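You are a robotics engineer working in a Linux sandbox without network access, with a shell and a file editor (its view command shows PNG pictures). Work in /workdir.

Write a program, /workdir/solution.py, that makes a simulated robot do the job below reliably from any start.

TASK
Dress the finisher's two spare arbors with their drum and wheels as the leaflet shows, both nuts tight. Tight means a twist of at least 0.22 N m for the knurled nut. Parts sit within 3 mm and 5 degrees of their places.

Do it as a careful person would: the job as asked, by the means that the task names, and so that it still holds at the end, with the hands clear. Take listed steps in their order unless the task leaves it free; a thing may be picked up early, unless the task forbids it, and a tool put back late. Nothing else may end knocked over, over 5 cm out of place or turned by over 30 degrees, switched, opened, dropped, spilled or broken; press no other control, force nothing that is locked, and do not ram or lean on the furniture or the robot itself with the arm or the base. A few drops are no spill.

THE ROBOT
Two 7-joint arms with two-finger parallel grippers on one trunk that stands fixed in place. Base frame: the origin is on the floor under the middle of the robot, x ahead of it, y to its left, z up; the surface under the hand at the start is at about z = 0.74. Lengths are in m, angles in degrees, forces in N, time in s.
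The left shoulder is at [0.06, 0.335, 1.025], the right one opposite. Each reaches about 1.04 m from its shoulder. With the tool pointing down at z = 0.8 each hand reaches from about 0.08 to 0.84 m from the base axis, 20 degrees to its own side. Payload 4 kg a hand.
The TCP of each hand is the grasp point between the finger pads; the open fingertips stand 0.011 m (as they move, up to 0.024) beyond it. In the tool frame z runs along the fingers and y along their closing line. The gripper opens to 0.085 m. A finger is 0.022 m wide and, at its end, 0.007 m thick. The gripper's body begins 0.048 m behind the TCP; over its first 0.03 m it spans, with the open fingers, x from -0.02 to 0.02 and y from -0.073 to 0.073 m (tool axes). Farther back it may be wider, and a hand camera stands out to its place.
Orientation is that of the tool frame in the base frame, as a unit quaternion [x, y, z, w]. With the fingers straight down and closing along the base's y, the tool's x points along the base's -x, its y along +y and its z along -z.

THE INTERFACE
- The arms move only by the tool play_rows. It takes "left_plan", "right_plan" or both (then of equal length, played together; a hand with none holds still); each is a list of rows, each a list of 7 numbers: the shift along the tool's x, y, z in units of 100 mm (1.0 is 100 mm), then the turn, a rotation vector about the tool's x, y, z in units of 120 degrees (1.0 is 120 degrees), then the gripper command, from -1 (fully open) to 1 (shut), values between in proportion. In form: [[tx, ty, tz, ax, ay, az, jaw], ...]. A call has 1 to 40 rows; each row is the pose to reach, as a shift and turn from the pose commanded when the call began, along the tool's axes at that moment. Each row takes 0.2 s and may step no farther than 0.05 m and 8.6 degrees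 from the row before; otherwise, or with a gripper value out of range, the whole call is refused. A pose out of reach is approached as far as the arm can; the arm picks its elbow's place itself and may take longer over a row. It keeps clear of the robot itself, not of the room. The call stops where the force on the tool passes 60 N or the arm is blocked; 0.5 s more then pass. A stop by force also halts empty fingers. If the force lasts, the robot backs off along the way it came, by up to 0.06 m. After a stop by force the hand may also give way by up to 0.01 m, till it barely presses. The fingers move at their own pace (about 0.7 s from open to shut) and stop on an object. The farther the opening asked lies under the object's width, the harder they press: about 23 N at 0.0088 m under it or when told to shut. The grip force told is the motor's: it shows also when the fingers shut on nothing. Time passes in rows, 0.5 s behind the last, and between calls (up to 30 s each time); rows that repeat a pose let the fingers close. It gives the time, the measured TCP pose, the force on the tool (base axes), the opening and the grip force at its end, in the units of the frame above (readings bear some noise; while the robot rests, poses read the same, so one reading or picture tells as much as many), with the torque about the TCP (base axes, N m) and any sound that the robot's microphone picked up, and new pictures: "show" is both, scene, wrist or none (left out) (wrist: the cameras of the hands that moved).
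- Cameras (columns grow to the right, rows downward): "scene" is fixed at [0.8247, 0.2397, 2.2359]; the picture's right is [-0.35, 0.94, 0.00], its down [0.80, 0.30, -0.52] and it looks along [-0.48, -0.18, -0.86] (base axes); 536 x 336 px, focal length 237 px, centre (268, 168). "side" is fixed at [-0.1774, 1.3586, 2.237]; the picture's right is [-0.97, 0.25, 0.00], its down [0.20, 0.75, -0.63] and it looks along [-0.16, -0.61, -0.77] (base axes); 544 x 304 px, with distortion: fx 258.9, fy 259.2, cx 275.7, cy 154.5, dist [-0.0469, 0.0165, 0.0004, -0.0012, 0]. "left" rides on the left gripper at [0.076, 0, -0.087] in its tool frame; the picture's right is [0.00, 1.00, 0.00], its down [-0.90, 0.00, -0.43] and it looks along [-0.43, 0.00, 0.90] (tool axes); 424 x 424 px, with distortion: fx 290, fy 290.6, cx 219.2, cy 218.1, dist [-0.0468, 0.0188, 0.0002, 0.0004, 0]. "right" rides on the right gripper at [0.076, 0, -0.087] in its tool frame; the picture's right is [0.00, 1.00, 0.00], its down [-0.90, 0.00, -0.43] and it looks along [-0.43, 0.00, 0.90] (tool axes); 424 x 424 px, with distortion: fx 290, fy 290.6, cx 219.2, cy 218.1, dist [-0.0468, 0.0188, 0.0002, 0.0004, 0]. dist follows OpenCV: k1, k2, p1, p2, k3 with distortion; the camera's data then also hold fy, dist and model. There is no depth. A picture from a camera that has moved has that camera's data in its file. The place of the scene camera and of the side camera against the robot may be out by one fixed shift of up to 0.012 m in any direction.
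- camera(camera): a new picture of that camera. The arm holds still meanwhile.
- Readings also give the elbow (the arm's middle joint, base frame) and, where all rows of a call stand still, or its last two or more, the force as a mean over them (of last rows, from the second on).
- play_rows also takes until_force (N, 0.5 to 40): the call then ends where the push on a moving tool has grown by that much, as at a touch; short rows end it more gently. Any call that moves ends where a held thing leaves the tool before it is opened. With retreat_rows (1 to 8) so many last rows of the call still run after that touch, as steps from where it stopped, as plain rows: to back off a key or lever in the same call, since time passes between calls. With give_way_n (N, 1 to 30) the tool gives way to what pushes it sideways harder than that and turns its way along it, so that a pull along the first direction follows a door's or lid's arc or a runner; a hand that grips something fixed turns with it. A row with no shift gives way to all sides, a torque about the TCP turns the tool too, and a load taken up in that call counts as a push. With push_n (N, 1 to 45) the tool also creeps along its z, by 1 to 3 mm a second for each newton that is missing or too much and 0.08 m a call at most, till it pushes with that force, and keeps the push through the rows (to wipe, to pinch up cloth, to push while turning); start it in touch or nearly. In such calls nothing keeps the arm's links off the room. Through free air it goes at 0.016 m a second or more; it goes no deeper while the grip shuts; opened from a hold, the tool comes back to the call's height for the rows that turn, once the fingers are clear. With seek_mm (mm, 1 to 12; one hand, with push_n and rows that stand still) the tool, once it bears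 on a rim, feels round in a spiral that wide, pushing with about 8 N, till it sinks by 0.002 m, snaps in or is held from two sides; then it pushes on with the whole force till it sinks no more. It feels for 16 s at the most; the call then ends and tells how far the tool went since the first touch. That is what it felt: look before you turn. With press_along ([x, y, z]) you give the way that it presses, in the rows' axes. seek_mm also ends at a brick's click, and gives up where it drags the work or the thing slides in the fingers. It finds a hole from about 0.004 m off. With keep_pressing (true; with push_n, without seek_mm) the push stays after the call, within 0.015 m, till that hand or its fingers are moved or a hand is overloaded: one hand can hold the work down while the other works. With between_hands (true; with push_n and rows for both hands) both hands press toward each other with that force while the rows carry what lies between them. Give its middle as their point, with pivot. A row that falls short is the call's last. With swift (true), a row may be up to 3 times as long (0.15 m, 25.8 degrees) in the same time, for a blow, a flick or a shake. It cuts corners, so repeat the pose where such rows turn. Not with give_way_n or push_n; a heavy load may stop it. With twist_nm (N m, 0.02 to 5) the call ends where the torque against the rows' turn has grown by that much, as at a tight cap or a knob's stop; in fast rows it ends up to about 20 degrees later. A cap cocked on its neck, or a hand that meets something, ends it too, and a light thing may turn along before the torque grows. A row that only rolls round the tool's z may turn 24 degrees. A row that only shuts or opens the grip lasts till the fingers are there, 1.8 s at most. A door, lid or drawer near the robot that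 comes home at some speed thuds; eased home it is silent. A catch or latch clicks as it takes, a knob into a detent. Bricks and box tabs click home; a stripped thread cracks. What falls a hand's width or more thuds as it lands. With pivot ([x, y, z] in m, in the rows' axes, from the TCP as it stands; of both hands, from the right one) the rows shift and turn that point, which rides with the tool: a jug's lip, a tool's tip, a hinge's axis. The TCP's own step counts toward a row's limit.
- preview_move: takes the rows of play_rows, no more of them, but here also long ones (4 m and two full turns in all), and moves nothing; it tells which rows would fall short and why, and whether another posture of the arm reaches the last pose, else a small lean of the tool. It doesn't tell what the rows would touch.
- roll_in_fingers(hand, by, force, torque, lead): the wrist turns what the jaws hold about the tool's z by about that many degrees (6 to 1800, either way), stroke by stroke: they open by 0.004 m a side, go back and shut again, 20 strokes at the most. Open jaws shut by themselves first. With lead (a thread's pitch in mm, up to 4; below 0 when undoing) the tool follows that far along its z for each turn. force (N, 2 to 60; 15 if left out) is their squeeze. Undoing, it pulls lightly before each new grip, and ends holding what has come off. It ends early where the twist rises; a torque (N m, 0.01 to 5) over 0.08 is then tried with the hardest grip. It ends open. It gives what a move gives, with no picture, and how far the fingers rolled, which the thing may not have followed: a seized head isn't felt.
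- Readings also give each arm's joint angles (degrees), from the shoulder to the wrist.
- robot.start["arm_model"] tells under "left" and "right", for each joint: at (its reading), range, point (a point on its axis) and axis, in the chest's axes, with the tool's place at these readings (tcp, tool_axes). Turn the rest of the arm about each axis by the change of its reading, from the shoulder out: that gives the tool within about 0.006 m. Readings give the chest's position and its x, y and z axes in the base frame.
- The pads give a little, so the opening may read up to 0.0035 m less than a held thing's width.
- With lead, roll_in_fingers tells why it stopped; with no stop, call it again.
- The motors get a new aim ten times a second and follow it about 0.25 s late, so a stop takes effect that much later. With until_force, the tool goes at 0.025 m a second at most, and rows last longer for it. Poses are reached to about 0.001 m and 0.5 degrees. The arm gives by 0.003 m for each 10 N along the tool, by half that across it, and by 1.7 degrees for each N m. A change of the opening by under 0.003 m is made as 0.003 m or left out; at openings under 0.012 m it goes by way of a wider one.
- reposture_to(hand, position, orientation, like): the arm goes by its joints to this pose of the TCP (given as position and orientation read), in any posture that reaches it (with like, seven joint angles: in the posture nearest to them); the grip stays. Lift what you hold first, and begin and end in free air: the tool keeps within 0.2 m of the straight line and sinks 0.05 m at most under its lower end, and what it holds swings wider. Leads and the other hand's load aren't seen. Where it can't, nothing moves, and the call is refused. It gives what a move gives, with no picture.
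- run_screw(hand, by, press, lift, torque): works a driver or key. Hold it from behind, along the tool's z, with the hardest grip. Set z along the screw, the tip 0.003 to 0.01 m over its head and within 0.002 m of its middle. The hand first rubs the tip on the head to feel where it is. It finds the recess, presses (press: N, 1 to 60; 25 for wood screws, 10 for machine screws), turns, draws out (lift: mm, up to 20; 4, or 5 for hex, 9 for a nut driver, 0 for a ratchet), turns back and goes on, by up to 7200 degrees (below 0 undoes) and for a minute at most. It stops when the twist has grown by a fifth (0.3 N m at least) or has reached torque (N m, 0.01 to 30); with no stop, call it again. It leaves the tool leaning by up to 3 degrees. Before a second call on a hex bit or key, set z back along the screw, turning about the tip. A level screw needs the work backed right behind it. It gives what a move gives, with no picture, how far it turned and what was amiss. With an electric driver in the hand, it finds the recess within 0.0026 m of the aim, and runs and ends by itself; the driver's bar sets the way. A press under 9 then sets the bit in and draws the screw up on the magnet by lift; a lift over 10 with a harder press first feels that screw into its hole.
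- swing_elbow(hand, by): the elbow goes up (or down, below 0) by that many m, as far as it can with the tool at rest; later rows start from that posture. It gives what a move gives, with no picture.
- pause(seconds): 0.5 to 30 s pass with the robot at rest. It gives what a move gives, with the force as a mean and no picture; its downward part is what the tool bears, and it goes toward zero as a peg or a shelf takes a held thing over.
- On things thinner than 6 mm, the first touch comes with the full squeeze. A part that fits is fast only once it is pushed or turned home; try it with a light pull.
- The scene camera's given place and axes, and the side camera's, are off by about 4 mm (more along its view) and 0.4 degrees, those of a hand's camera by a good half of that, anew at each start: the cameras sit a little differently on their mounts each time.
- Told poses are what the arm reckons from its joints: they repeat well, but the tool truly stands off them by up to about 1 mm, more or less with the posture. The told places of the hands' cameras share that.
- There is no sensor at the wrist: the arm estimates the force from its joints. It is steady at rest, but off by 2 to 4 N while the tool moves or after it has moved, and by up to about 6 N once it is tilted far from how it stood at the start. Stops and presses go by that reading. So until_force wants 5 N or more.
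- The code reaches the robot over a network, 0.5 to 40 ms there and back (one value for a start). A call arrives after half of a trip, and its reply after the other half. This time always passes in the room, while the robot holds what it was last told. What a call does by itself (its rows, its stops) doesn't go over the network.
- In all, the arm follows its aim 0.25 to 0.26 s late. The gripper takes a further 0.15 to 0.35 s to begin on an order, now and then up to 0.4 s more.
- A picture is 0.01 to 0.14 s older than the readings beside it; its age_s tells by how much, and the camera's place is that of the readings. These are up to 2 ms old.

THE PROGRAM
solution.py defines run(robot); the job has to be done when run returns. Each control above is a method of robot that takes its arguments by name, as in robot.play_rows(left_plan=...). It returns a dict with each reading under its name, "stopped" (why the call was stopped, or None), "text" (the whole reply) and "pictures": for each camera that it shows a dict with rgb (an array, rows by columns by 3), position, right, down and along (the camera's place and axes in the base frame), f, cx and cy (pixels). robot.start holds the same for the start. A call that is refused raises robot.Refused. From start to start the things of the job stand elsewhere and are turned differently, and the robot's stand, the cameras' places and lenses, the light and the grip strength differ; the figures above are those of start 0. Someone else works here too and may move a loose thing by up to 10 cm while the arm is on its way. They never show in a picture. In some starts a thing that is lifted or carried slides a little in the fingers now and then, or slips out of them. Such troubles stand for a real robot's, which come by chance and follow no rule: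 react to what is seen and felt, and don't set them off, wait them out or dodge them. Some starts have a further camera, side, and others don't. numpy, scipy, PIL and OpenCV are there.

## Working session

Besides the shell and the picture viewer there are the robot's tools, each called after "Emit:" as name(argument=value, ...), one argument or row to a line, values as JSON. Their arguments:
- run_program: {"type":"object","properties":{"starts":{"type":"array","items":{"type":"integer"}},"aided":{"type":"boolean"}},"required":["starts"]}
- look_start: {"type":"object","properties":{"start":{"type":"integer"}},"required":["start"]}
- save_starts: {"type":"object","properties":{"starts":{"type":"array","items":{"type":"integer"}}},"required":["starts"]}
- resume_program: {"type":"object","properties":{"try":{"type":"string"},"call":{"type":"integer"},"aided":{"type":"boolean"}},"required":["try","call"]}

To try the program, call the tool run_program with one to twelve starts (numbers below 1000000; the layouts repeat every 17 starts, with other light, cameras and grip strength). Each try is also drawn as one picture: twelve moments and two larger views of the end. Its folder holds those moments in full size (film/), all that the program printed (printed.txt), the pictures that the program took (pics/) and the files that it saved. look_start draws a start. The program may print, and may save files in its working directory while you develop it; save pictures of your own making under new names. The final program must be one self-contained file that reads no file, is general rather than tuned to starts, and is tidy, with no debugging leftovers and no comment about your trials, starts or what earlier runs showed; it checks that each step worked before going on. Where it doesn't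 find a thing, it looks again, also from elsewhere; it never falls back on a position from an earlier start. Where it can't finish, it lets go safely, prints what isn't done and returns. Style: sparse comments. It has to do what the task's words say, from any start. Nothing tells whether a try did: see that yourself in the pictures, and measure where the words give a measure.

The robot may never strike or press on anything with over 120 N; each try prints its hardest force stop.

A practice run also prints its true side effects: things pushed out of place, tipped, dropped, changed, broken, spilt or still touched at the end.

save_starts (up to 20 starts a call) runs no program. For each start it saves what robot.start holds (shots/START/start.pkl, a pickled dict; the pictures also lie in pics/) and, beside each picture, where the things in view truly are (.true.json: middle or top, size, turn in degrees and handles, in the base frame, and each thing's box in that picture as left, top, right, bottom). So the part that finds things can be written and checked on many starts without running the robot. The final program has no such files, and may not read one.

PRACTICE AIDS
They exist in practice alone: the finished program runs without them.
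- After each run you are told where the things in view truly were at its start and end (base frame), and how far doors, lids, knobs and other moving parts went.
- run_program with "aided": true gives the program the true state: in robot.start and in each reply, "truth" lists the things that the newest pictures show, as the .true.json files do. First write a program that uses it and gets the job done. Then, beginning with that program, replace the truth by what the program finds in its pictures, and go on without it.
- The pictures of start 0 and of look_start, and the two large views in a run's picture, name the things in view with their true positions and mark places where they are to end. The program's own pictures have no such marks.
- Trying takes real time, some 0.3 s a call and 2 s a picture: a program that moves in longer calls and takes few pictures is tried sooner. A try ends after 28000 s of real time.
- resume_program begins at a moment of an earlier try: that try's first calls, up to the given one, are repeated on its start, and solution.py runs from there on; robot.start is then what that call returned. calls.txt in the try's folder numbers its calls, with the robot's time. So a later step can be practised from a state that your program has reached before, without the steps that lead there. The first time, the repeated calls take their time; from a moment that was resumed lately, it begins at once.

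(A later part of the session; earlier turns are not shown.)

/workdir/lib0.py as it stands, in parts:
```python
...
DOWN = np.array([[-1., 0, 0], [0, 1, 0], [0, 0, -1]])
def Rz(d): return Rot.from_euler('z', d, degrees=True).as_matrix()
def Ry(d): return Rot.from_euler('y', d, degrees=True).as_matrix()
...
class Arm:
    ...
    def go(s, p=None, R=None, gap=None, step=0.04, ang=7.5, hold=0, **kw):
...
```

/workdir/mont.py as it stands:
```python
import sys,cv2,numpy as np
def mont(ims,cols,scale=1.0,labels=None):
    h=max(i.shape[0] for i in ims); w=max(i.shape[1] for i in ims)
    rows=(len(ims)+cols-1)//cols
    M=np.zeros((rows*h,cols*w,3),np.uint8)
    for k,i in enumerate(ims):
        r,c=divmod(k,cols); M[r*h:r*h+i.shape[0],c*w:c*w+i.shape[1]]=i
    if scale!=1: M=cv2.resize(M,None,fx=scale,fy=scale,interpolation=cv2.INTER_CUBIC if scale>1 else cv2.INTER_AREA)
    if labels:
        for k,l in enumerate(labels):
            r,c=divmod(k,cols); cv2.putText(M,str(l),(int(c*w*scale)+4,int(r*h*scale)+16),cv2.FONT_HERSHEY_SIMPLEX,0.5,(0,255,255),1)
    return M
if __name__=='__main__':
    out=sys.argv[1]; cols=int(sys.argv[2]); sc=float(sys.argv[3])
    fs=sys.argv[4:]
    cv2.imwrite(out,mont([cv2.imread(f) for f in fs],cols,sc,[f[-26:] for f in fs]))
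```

```bash
cd /workdir; ls runs/002_start0 runs/002_start0/pics; cat runs/002_start0/calls.txt | cut -c1-200; python3 - <<'E'
import cv2,glob
from mont import mont
fs=sorted(glob.glob('runs/002_start0/pics/*right.png'))
print(fs)
cv2.imwrite('v/a.png',mont([cv2.rotate(cv2.imread(f),cv2.ROTATE_180) for f in fs],4,1,[f[-14:] for f in fs]))
E
```

```text
runs/002_start0:
calls.txt
film
film.png
pics
printed.txt
solution.py

runs/002_start0/pics:
000_left.json
000_left.png
000_right.json
000_right.png
000_scene.json
000_scene.png
000_side.json
000_side.png
002_right.json
002_right.png
003_right.json
003_right.png
005_right.json
005_right.png
006_right.json
006_right.png
007_right.json
007_right.png
008_right.json
008_right.png
010_right.json
010_right.png
011_right.json
011_right.png
012_right.json
012_right.png
014_right.json
014_right.png
015_right.json
015_right.png
1 2.3 s play_rows
2 4.6 s play_rows
3 5.8 s play_rows
4 7.1 s play_rows
5 8.4 s play_rows
6 10.2 s play_rows
7 11.9 s play_rows
8 14.2 s play_rows
9 15.5 s play_rows
10 17.6 s play_rows
11 19.0 s play_rows
12 21.5 s play_rows
13 25.8 s play_rows
['runs/002_start0/pics/000_right.png', 'runs/002_start0/pics/002_right.png', 'runs/002_start0/pics/003_right.png', 'runs/002_start0/pics/005_right.png', 'runs/002_start0/pics/006_right.png', 'runs/002_start0/pics/007_right.png', 'runs/002_start0/pics/008_right.png', 'runs/002_start0/pics/010_right.png', 'runs/002_start0/pics/011_right.png', 'runs/002_start0/pics/012_right.png', 'runs/002_start0/pics/014_right.png', 'runs/002_start0/pics/015_right.png']
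```

View /workdir/v/a.png

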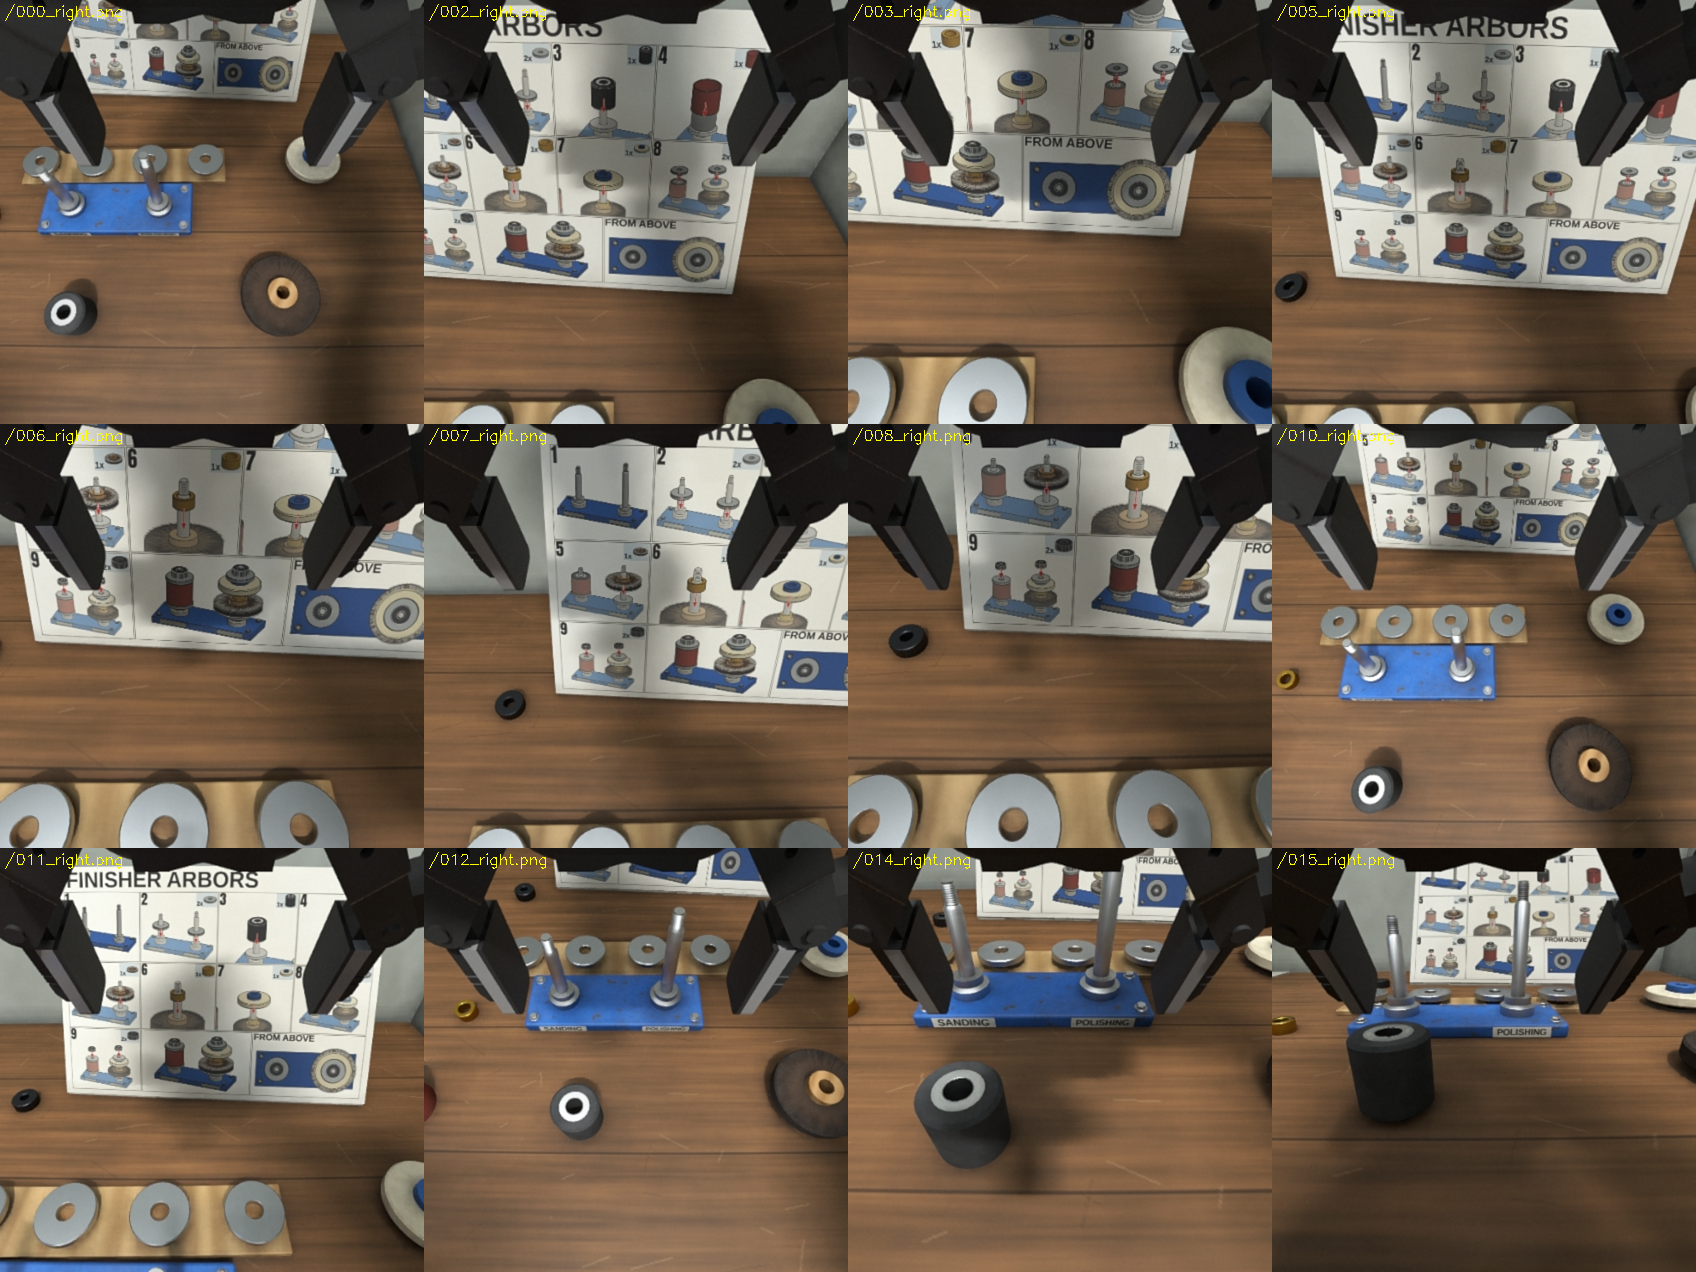

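View /workdir/runs/002_start0/film.png

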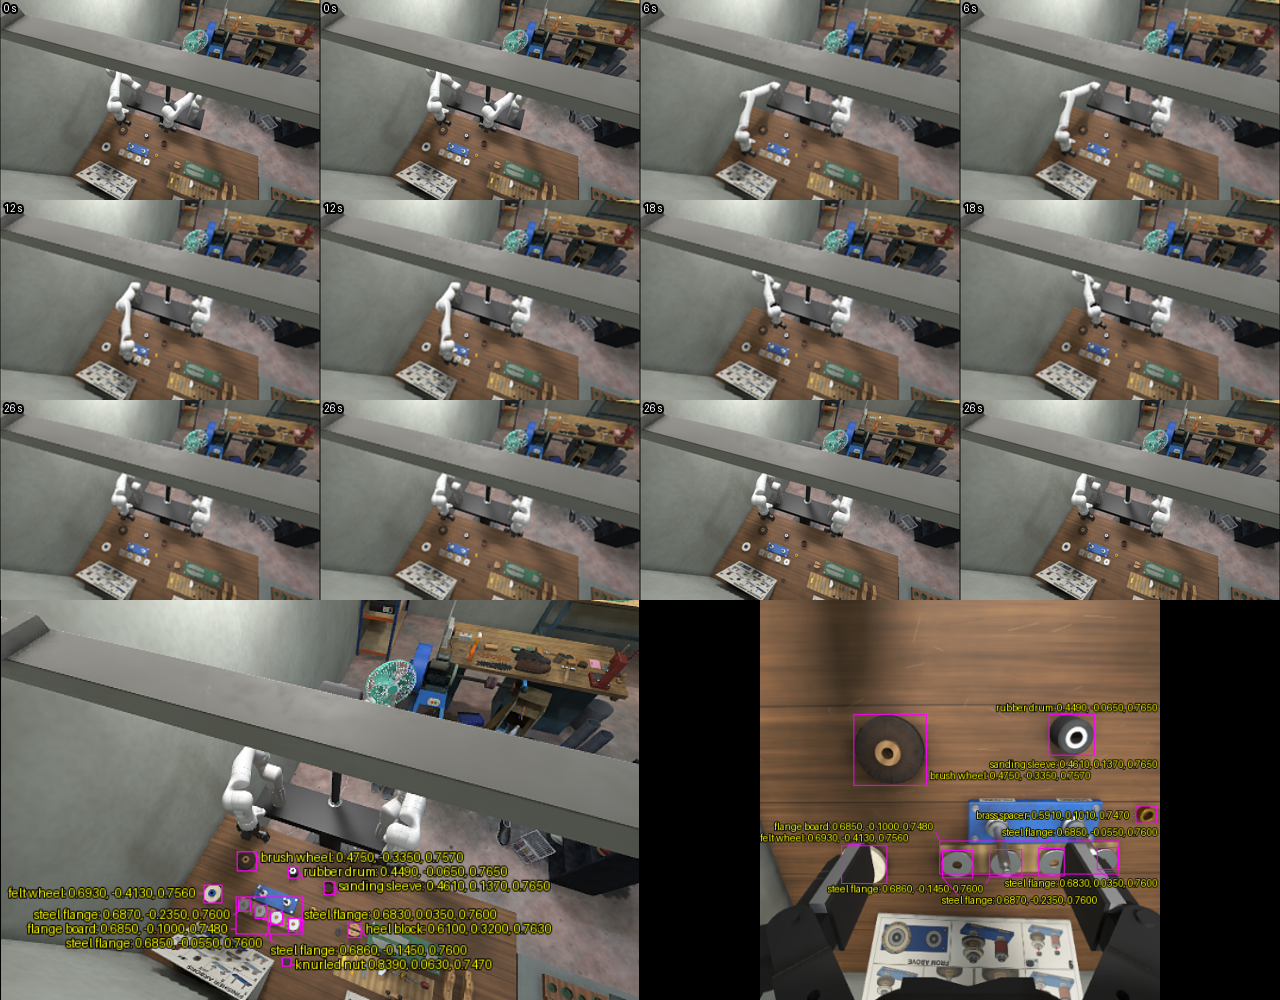

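```bash
cd /workdir; python3 - <<'E'
import cv2,glob
from mont import mont
d='runs/002_start0/pics/'
g=lambda n:cv2.rotate(cv2.imread(d+n+'_right.png'),cv2.ROTATE_180)[:300]
cv2.imwrite('v/a.png',mont([g('002'),g('003'),g('006'),g('007')],2,2.2))
cv2.imwrite('v/b.png',mont([g('014'),g('015')],2,2.2))
E
```

```text
(no output)
```

View /workdir/v/a.png

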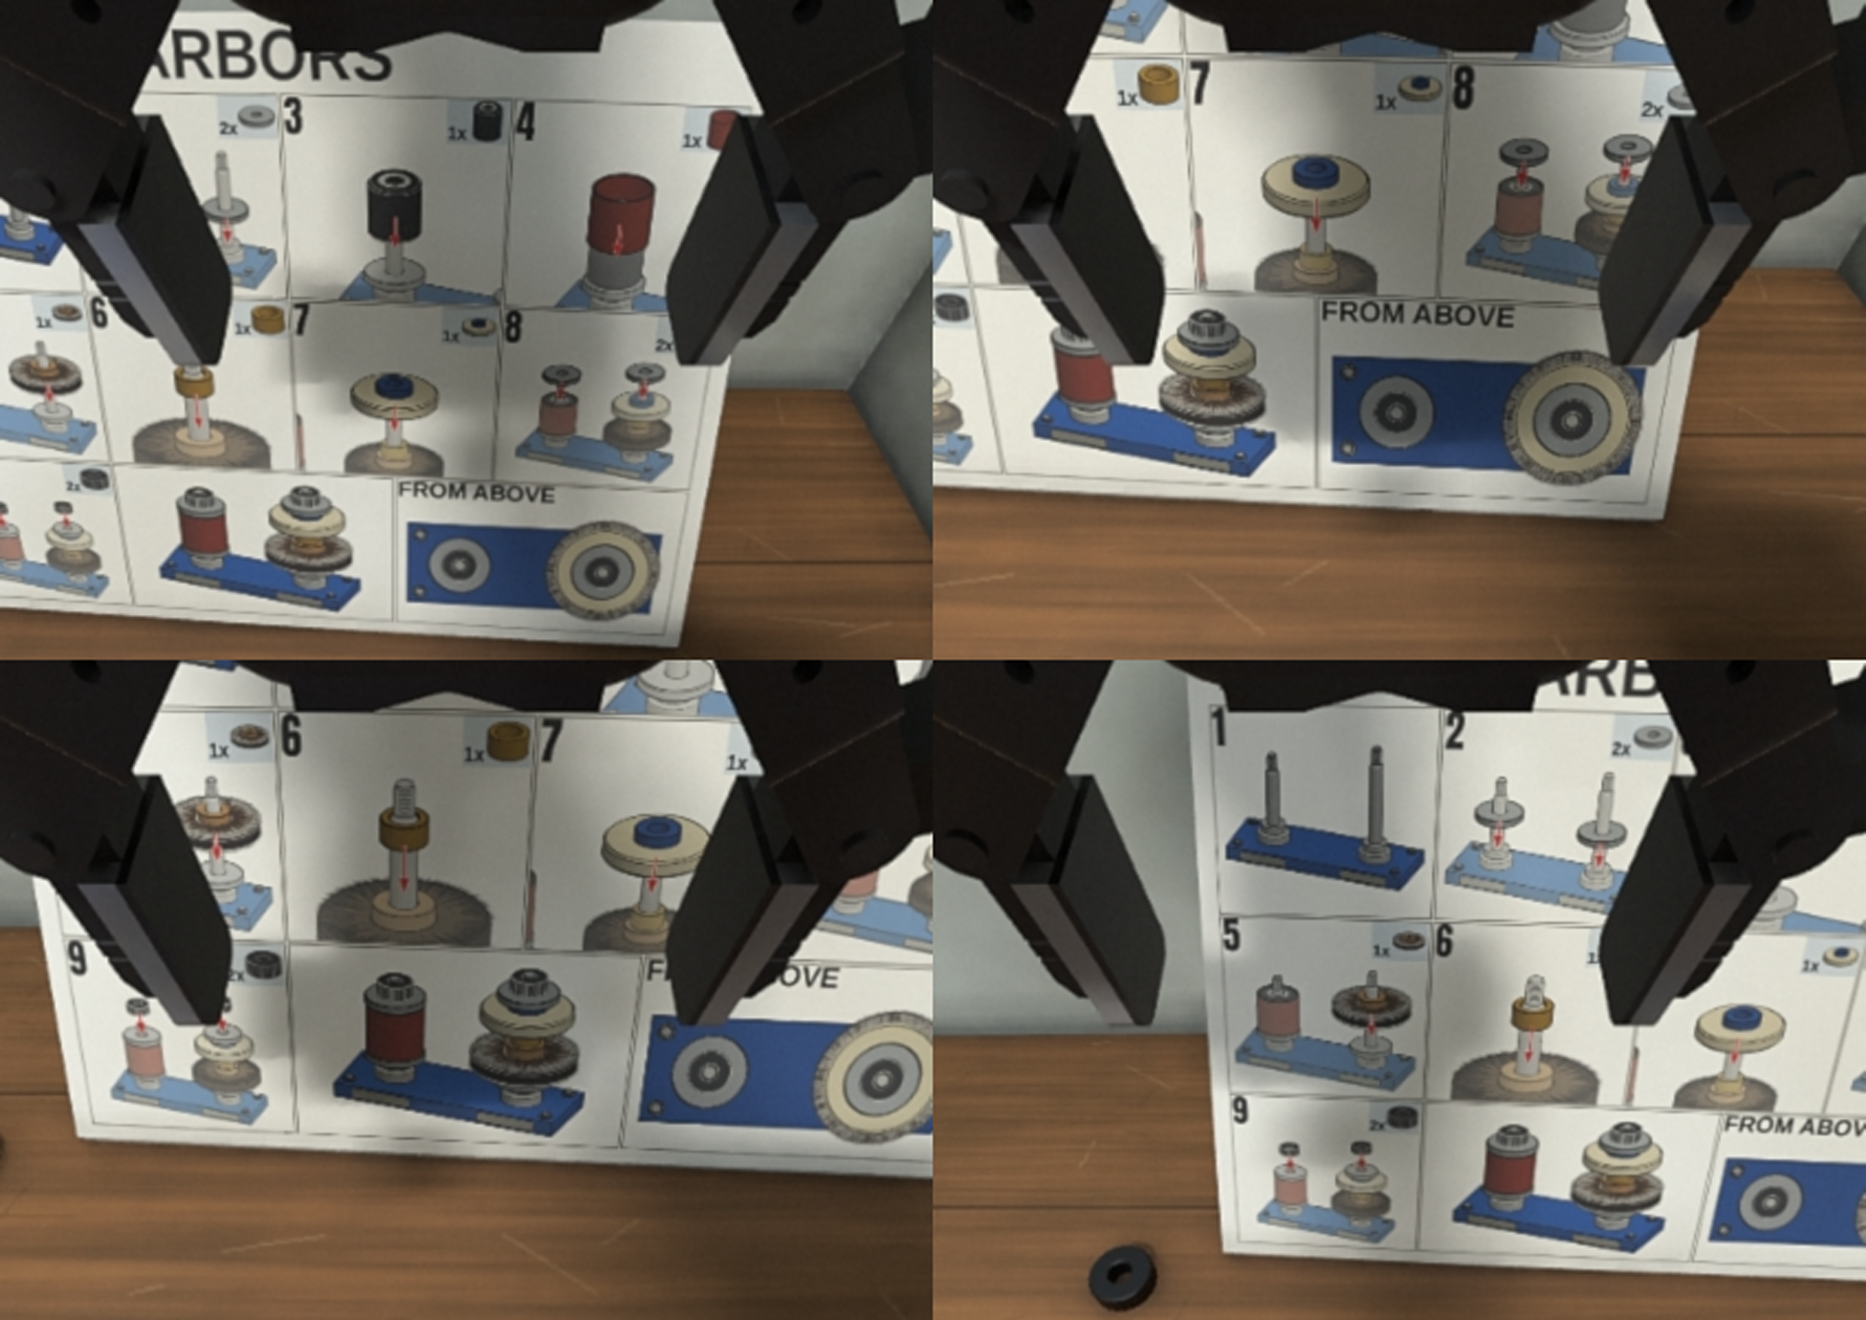

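View /workdir/v/b.png

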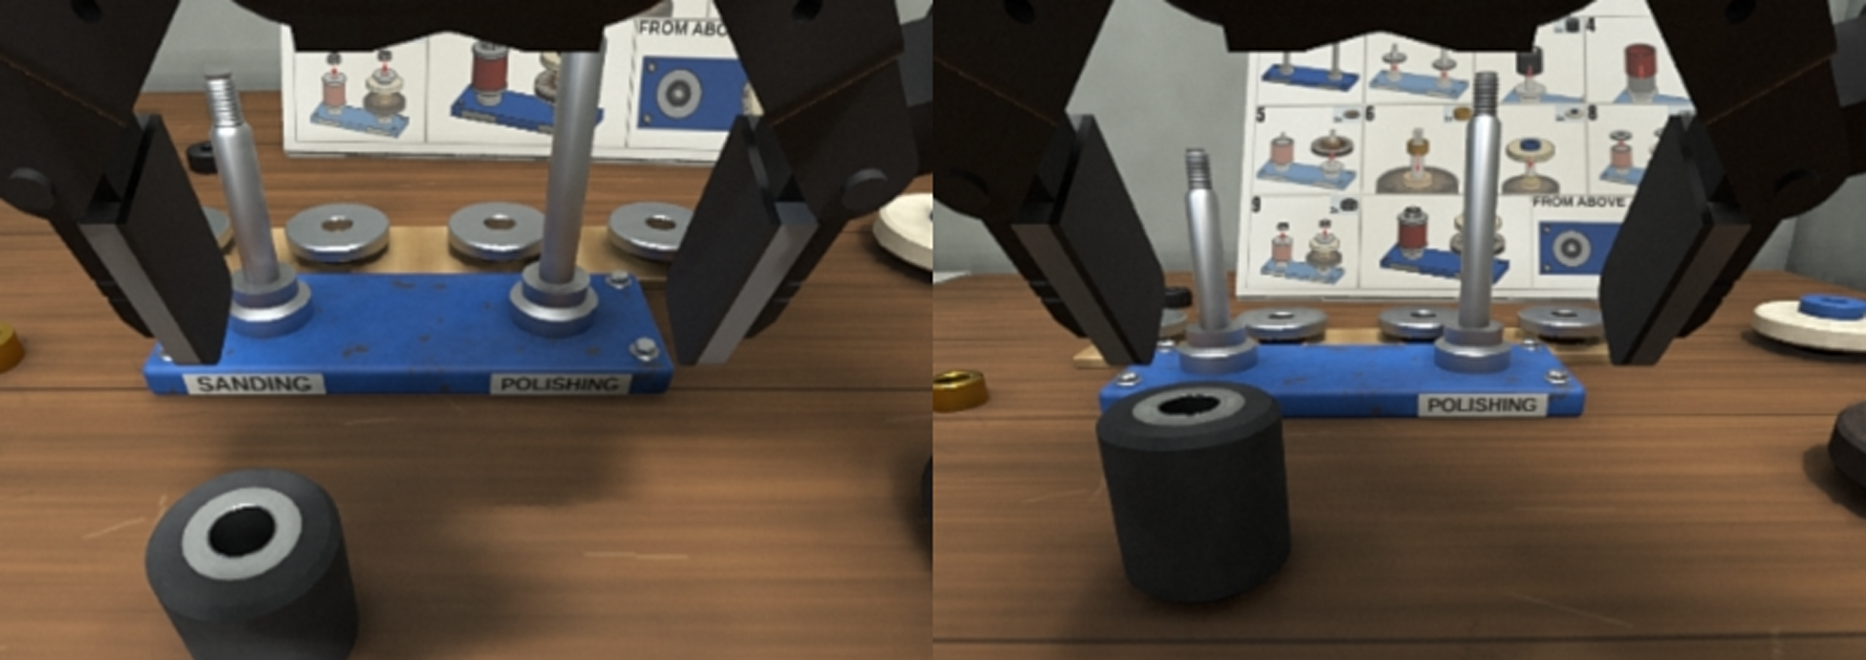

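```bash
cd /workdir
cat lib0.py > solution.py; cat >> solution.py <<'E'
CAM=np.array([0.076,0,-0.087]); ALONG=np.array([-0.434,0,0.901])
def view(A,pt,dist,yaw,tilt,u=0.25):
    R=Rz(yaw)@Ry(-tilt)@DOWN
    a=ALONG+u*np.array([0.9,0,0.434]); a/=np.linalg.norm(a)
    p=np.array(pt)-R@(CAM+a*dist)
    A.go([A.p[0],A.p[1],max(A.p[2],0.97)])
    A.go([p[0],p[1],max(p[2],0.97)],R)
    o=A.go(p,R,hold=3,show='wrist'); print(np.round(p,3),o[A.n+'_position'],o['stopped'])
def run(robot):
    L=Arm(robot,'left'); R=Arm(robot,'right')
    L.go([0.40,0.38,1.12])
    for pt in ([0.475,-0.335,0.76],[0.693,-0.413,0.76]):
        view(R,pt,0.17,0,0,0); view(R,pt,0.2,0,35,0)
    view(R,[0.449,-0.065,0.77],0.17,0,0,0)
    for pt in ([0.58,-0.165,0.88],[0.58,-0.035,0.85]):
        for yaw in (-45,0,45,90):
            view(R,pt,0.16,yaw,0,0)
        view(R,pt,0.19,0,40,0)
    view(R,[0.687,-0.235,0.76],0.19,50,30,0)
    view(R,[0.687,-0.235,0.76],0.19,90,25,0)
    R.go([R.p[0],R.p[1],1.0]); R.go([0.4,-0.35,1.1],DOWN)
    for pt in ([0.461,0.137,0.77],[0.591,0.101,0.75],[0.64,0.251,0.75]):
        view(L,pt,0.16,0,0,0); view(L,pt,0.18,-50,25,0)
    L.go([L.p[0],L.p[1],1.0])
    for g in (0.058,0.05,0.036,0.028,0.0):
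        o=L.go([0.45,0.2,1.0],DOWN,gap=g,hold=5,show='wrist'); print(o['left_finger_gap'])
E
```

```text
(no output)
```

Emit:
run_program(
  starts=[0],
)

```text
start 0: the program ran to its end; ended at 134 s after 78 calls; force stops 0; side effects: none; picture: runs/003_start0/film.png
truly, at the start (base frame, m): steel flange middle [0.683, 0.035, 0.76], turned -89.0 degrees; rubber drum middle [0.449, -0.065, 0.765], turned -149.0 degrees; sanding sleeve middle [0.461, 0.137, 0.765], turned -77.0 degrees; steel flange middle [0.685, -0.055, 0.76], turned -89.0 degrees; steel flange middle [0.686, -0.145, 0.76], turned -89.0 degrees; brush wheel middle [0.475, -0.335, 0.757], turned 150.0 degrees; brass spacer middle [0.591, 0.101, 0.747], turned -165.0 degrees; felt wheel middle [0.693, -0.413, 0.756], turned 162.0 degrees; steel flange middle [0.687, -0.235, 0.76], turned -89.0 degrees; knurled nut middle [0.64, 0.251, 0.747], turned -89.0 degrees; knurled nut middle [0.839, 0.063, 0.747], turned 129.0 degrees; flange board middle [0.685, -0.1, 0.748], turned -89.0 degrees; heel block middle [0.61, 0.32, 0.763], turned -90.0 degrees
truly, at the end (base frame, m): steel flange middle [0.683, 0.035, 0.76], turned -89.0 degrees; rubber drum middle [0.449, -0.065, 0.765], turned -149.0 degrees; sanding sleeve middle [0.461, 0.137, 0.765], turned -77.0 degrees; steel flange middle [0.685, -0.055, 0.76], turned -89.0 degrees; steel flange middle [0.686, -0.145, 0.76], turned -89.0 degrees; brush wheel middle [0.475, -0.335, 0.757], turned 150.0 degrees; brass spacer middle [0.591, 0.101, 0.747], turned -165.0 degrees; felt wheel middle [0.693, -0.413, 0.756], turned 162.0 degrees; steel flange middle [0.687, -0.235, 0.76], turned -89.0 degrees;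 knurled nut middle [0.666, 0.165, 0.747], turned -96.0 degrees; knurled nut middle [0.839, 0.063, 0.747], turned 129.0 degrees; heel block middle [0.61, 0.32, 0.763], turned -90.0 degrees; flange board middle [0.685, -0.1, 0.748], turned -89.0 degrees; thumb nut middle [0.715, 0.36, 0.753], turned -90.0 degrees; brass keeper middle [0.75, 0.31, 0.759], turned -90.0 degrees; toe link middle [0.75, 0.41, 0.759], turned -90.0 degrees
[ 0.477 -0.335  0.826] [0.477, -0.3352, 0.8262] None
[ 0.413 -0.335  0.83 ] [0.4138, -0.3347, 0.9246] None
[ 0.695 -0.413  0.826] [0.5573, -0.3767, 0.9831] stopped in row 3 (right hand): the arm was blocked; the commanded pose is now the measured one
[ 0.631 -0.413  0.83 ] [0.6333, -0.4099, 0.8373] None
[ 0.451 -0.065  0.836] [0.4509, -0.0646, 0.8362] None
[ 0.585 -0.17   0.937] [0.5844, -0.1698, 0.9372] None
[ 0.587 -0.165  0.937] [0.5861, -0.165, 0.9372] None
[ 0.585 -0.16   0.937] [0.5849, -0.16, 0.9371] None
[ 0.58  -0.158  0.937] [0.5822, -0.1591, 0.9367] None
[ 0.521 -0.165  0.94 ] [0.5281, -0.1347, 0.9401] None
[ 0.585 -0.04   0.907] [0.6468, -0.0591, 0.9071] None
[ 0.587 -0.035  0.907] [0.6509, -0.0567, 0.9071] None
[ 0.585 -0.03   0.907] [0.6516, -0.0516, 0.9078] None
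[ 0.58  -0.028  0.907] [0.6496, -0.0499, 0.9072] None
[ 0.521 -0.035  0.91 ] [0.6036, -0.0107, 0.9106] None
[ 0.656 -0.272  0.83 ] [0.5395, -0.25, 0.9578] stopped in row 2 (right hand): the arm was blocked (upper arm on something outside); the commanded pose is now the measured one
[ 0.687 -0.276  0.834] [0.5577, -0.2344, 0.9814] stopped in row 3 (right hand): the arm was blocked (upper arm on something outside); the commanded pose is now the measured one
[0.468 0.137 0.827] [0.4673, 0.1359, 0.8277] None
[0.439 0.163 0.837] [0.4395, 0.1614, 0.8378] None
[0.598 0.101 0.807] [0.5973, 0.0997, 0.8074] None
[0.569 0.127 0.817] [0.5687, 0.1258, 0.818] None
[0.647 0.251 0.807] [0.6462, 0.2496, 0.8073] None
[0.618 0.277 0.817] [0.6182, 0.2752, 0.8175] None
0.0584
0.0504
0.0364
0.0284
0.0
```

```bash
cd /workdir; d=$(ls -d runs/* | tail -1); echo $d; python3 mont.py v/a.png 6 0.75 $(ls $d/pics/*.png | grep -v 000_)
```

```text
runs/003_start0
```

View /workdir/v/a.png

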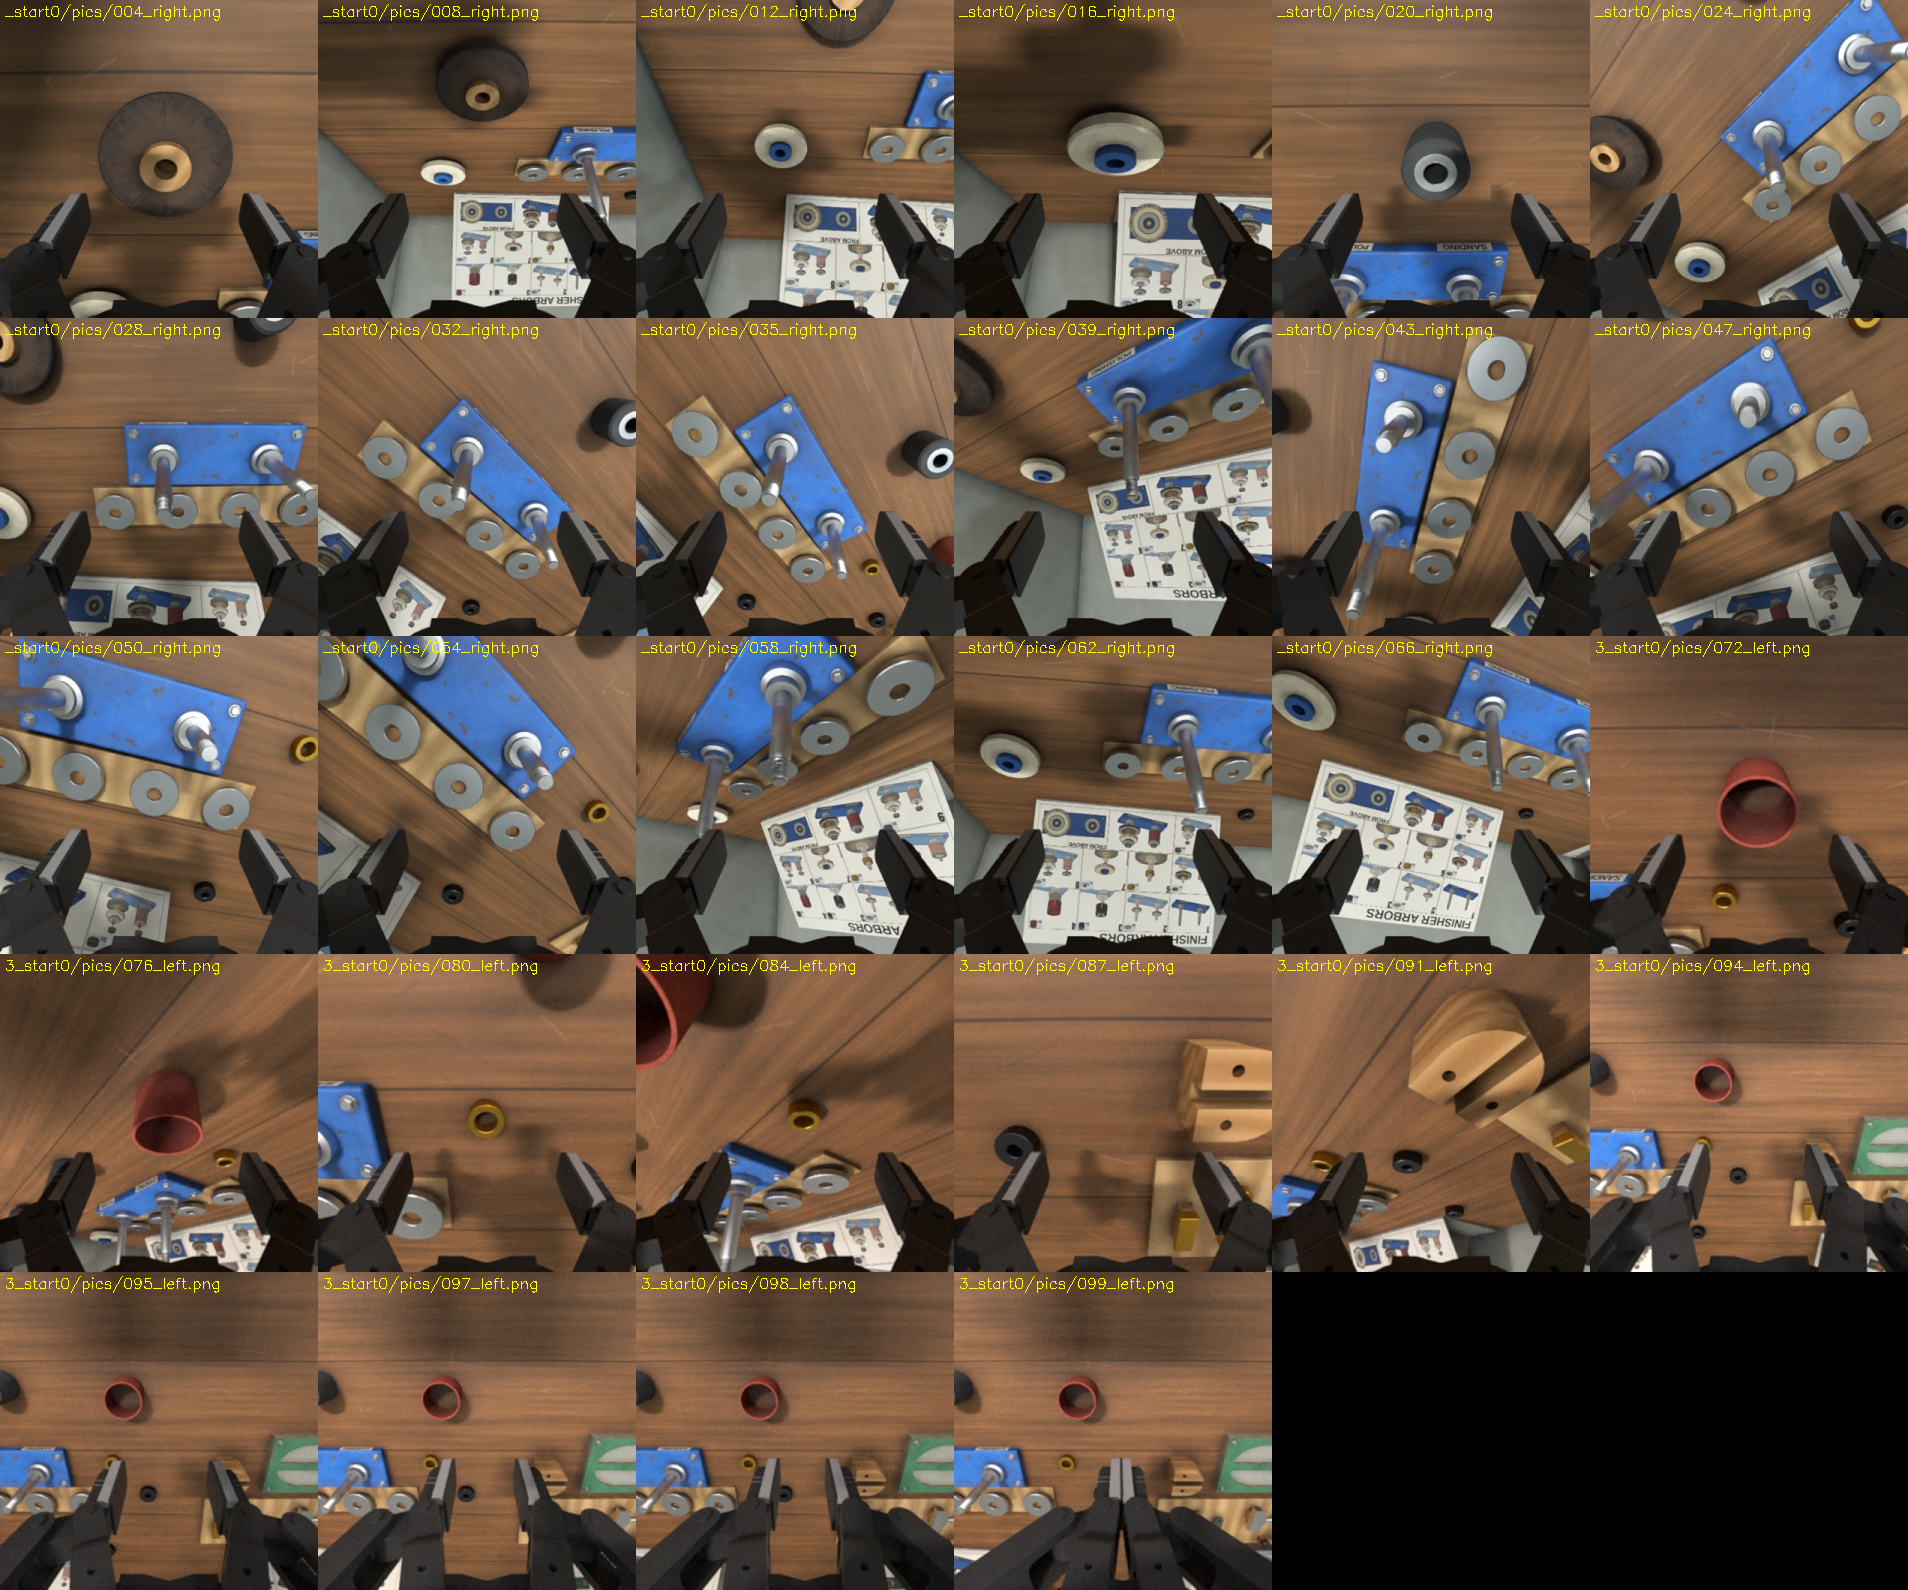

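```bash
cd /workdir; cat > cam.py <<'E'
import json,cv2,numpy as np
def load(path):
    c=json.load(open(path[:-4]+'.json'))
    c={k:(np.array(v) if isinstance(v,list) else v) for k,v in c.items()}
    c['rgb']=cv2.imread(path)[...,::-1].copy(); return c
def proj(c,P):
    P=np.asarray(P,float); M=np.array([c['right'],c['down'],c['along']])
    q=(P-c['position'])@M.T; x=q[...,0]/q[...,2]; y=q[...,1]/q[...,2]
    k1,k2,p1,p2,k3=c.get('dist',np.zeros(5)); r2=x*x+y*y; g=1+k1*r2+k2*r2*r2+k3*r2**3
    xd=x*g+2*p1*x*y+p2*(r2+2*x*x); yd=y*g+p1*(r2+2*y*y)+2*p2*x*y
    return np.stack([c['f']*xd+c['cx'],c.get('fy',c['f'])*yd+c['cy']],-1)
def ray(c,uv):
    K=np.array([[c['f'],0,c['cx']],[0,c.get('fy',c['f']),c['cy']],[0,0,1]])
    n=cv2.undistortPoints(np.array(uv,float).reshape(-1,1,2),K,np.array(c.get('dist',np.zeros(5)),float)).reshape(-1,2)
    d=n[:,:1]*c['right']+n[:,1:]*c['down']+c['along']; return d/np.linalg.norm(d,axis=1,keepdims=True)
def onz(c,uv,z):
    d=ray(c,uv); return c['position']+d*((z-c['position'][2])/d[:,2:])
def rect(c,x0,x1,y0,y1,z,res):
    X,Y=np.meshgrid(np.arange(x1,x0,-res),np.arange(y1,y0,-res),indexing='ij')
    uv=proj(c,np.stack([X,Y,np.full_like(X,z)],-1)).astype(np.float32)
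    return cv2.remap(c['rgb'],uv[...,0],uv[...,1],cv2.INTER_CUBIC)
def vert(c,x,y,z0,z1,w,res):
    d=np.array([x,y])-c['position'][:2]; d/=np.linalg.norm(d); t=np.array([d[1],-d[0]])
    Z,S=np.meshgrid(np.arange(z1,z0,-res),np.arange(-w,w,res),indexing='ij')
    uv=proj(c,np.stack([x+S*t[0],y+S*t[1],Z],-1)).astype(np.float32)
    return cv2.remap(c['rgb'],uv[...,0],uv[...,1],cv2.INTER_CUBIC)
def overlay(c,circles,ctr,half,sc):
    u=proj(c,ctr); M=np.array([[sc,0,sc*(half-u[0])],[0,sc,sc*(half-u[1])]])
    im=cv2.warpAffine(c['rgb'][...,::-1].copy(),M,(int(2*half*sc),)*2,flags=cv2.INTER_CUBIC)
    a=np.linspace(0,2*np.pi,48,endpoint=False)
    for (x,y,z,r) in circles:
        p=proj(c,np.stack([x+r*np.cos(a),y+r*np.sin(a),z+0*a],-1))@M[:,:2].T+M[:,2]
        for q in p: cv2.circle(im,(int(q[0]*16),int(q[1]*16)),12,(0,255,0),-1,cv2.LINE_AA,4)
    return im
E
python3 - <<'E'
from cam import *
from mont import mont
d='runs/003_start0/pics/'
ims=[]
for n in ('028','032','047','050'):
    c=load(d+n+'_right.png'); im=rect(c,0.5,0.74,-0.3,0.1,0.756,0.0005)[...,::-1].copy()
    for x in np.arange(0.5,0.74,0.02): cv2.putText(im,'-%.2f'%x,(0,int((0.74-x)/0.0005)+4),0,0.4,(0,255,255))
    for y in np.arange(-0.3,0.1,0.04): cv2.putText(im,'|%.2f'%y,(int((0.1-y)/0.0005)-1,12),0,0.4,(0,255,255))
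    ims.append(im)
cv2.imwrite('v/a.png',mont(ims,2))
c=load(d+'012_right.png'); print(onz(c,[[2,110],[30,200],[60,280]],0.74))
E
```

```text
[[ 0.58689277 -0.62049958  0.74      ]
 [ 0.71526781 -0.644882    0.74      ]
 [ 0.90713695 -0.67300781  0.74      ]]
```

View /workdir/v/a.png

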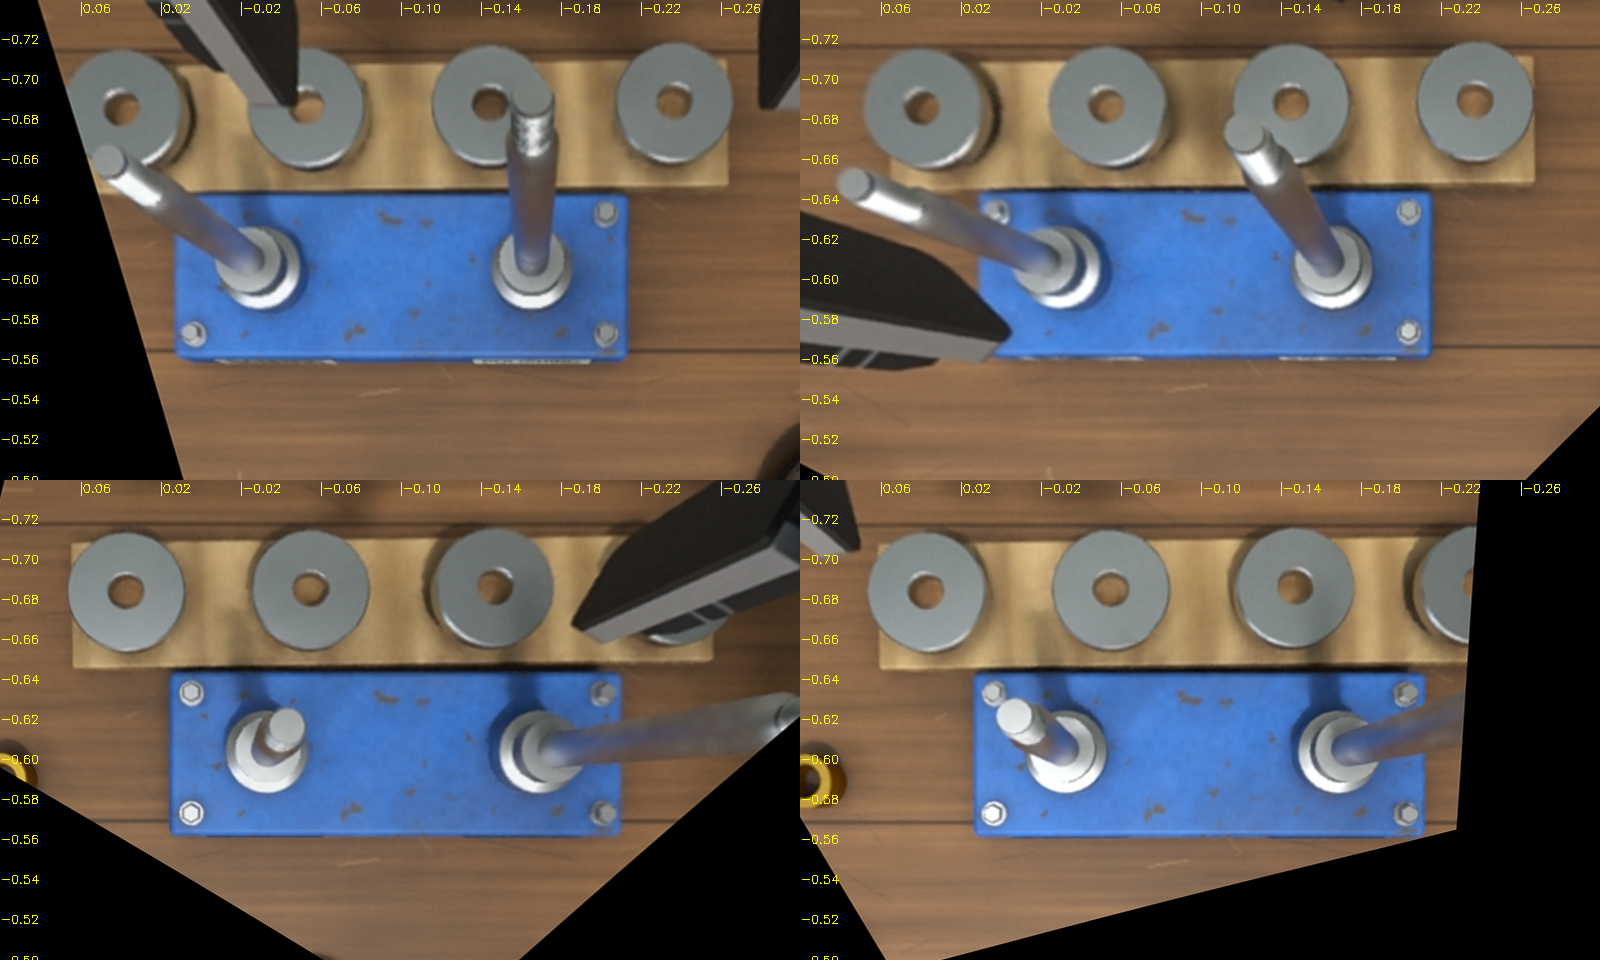

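```bash
cd /workdir; python3 - <<'E'
from cam import *
from mont import mont
d='runs/003_start0/pics/'
# tip centres read from the rectified (z=.756) views
def P(px,py): return np.array([0.74-py*0.0005,0.1-px*0.0005,0.756])
def tri(obs):
    A=np.zeros((3,3));b=np.zeros(3)
    for n,p in obs:
        c=load(d+n+'_right.png'); v=p-c['position']; v/=np.linalg.norm(v); M=np.eye(3)-np.outer(v,v); A+=M;b+=M@c['position']
    return np.linalg.solve(A,b)
print(tri([('028',P(108,160)),('032',P(53,183)),('047',P(287,246)),('050',P(215,236))]))
print(tri([('028',P(532,100)),('032',P(445,133)),('047',P(790,229))]))
print('bolt',tri([('028',P(606,211)),('032',P(608,211)),('047',P(607,212)),('050',P(609,212))]))
ims=[]
def V(path,x,y,z0=0.73,z1=0.91,w=0.03,res=0.0002):
    c=load(path); im=vert(c,x,y,z0,z1,w,res)[...,::-1].copy()
    for z in np.arange(0.74,z1,0.01): cv2.putText(im,'-%.2f'%z,(0,int((z1-z)/res)+4),0,0.4,(0,255,255))
    for s in np.arange(-w,w,0.005): cv2.line(im,(int((s+w)/res),0),(int((s+w)/res),14 if abs(s)>1e-6 else 30),(0,255,255))
    return im
e='runs/002_start0/pics/'
for p in (e+'015_right.png',e+'014_right.png',d+'039_right.png' ):
    for y in (-0.165,-0.035): ims.append(V(p,0.602,y))
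ims[-1]=V(d+'058_right.png',0.602,-0.035)
cv2.imwrite('v/a.png',mont(ims,6))
E
```

```text
[ 0.60415137 -0.03326736  0.85592303]
[ 0.60962873 -0.16340029  0.87260287]
bolt [ 0.63405929 -0.20356156  0.75658265]
```

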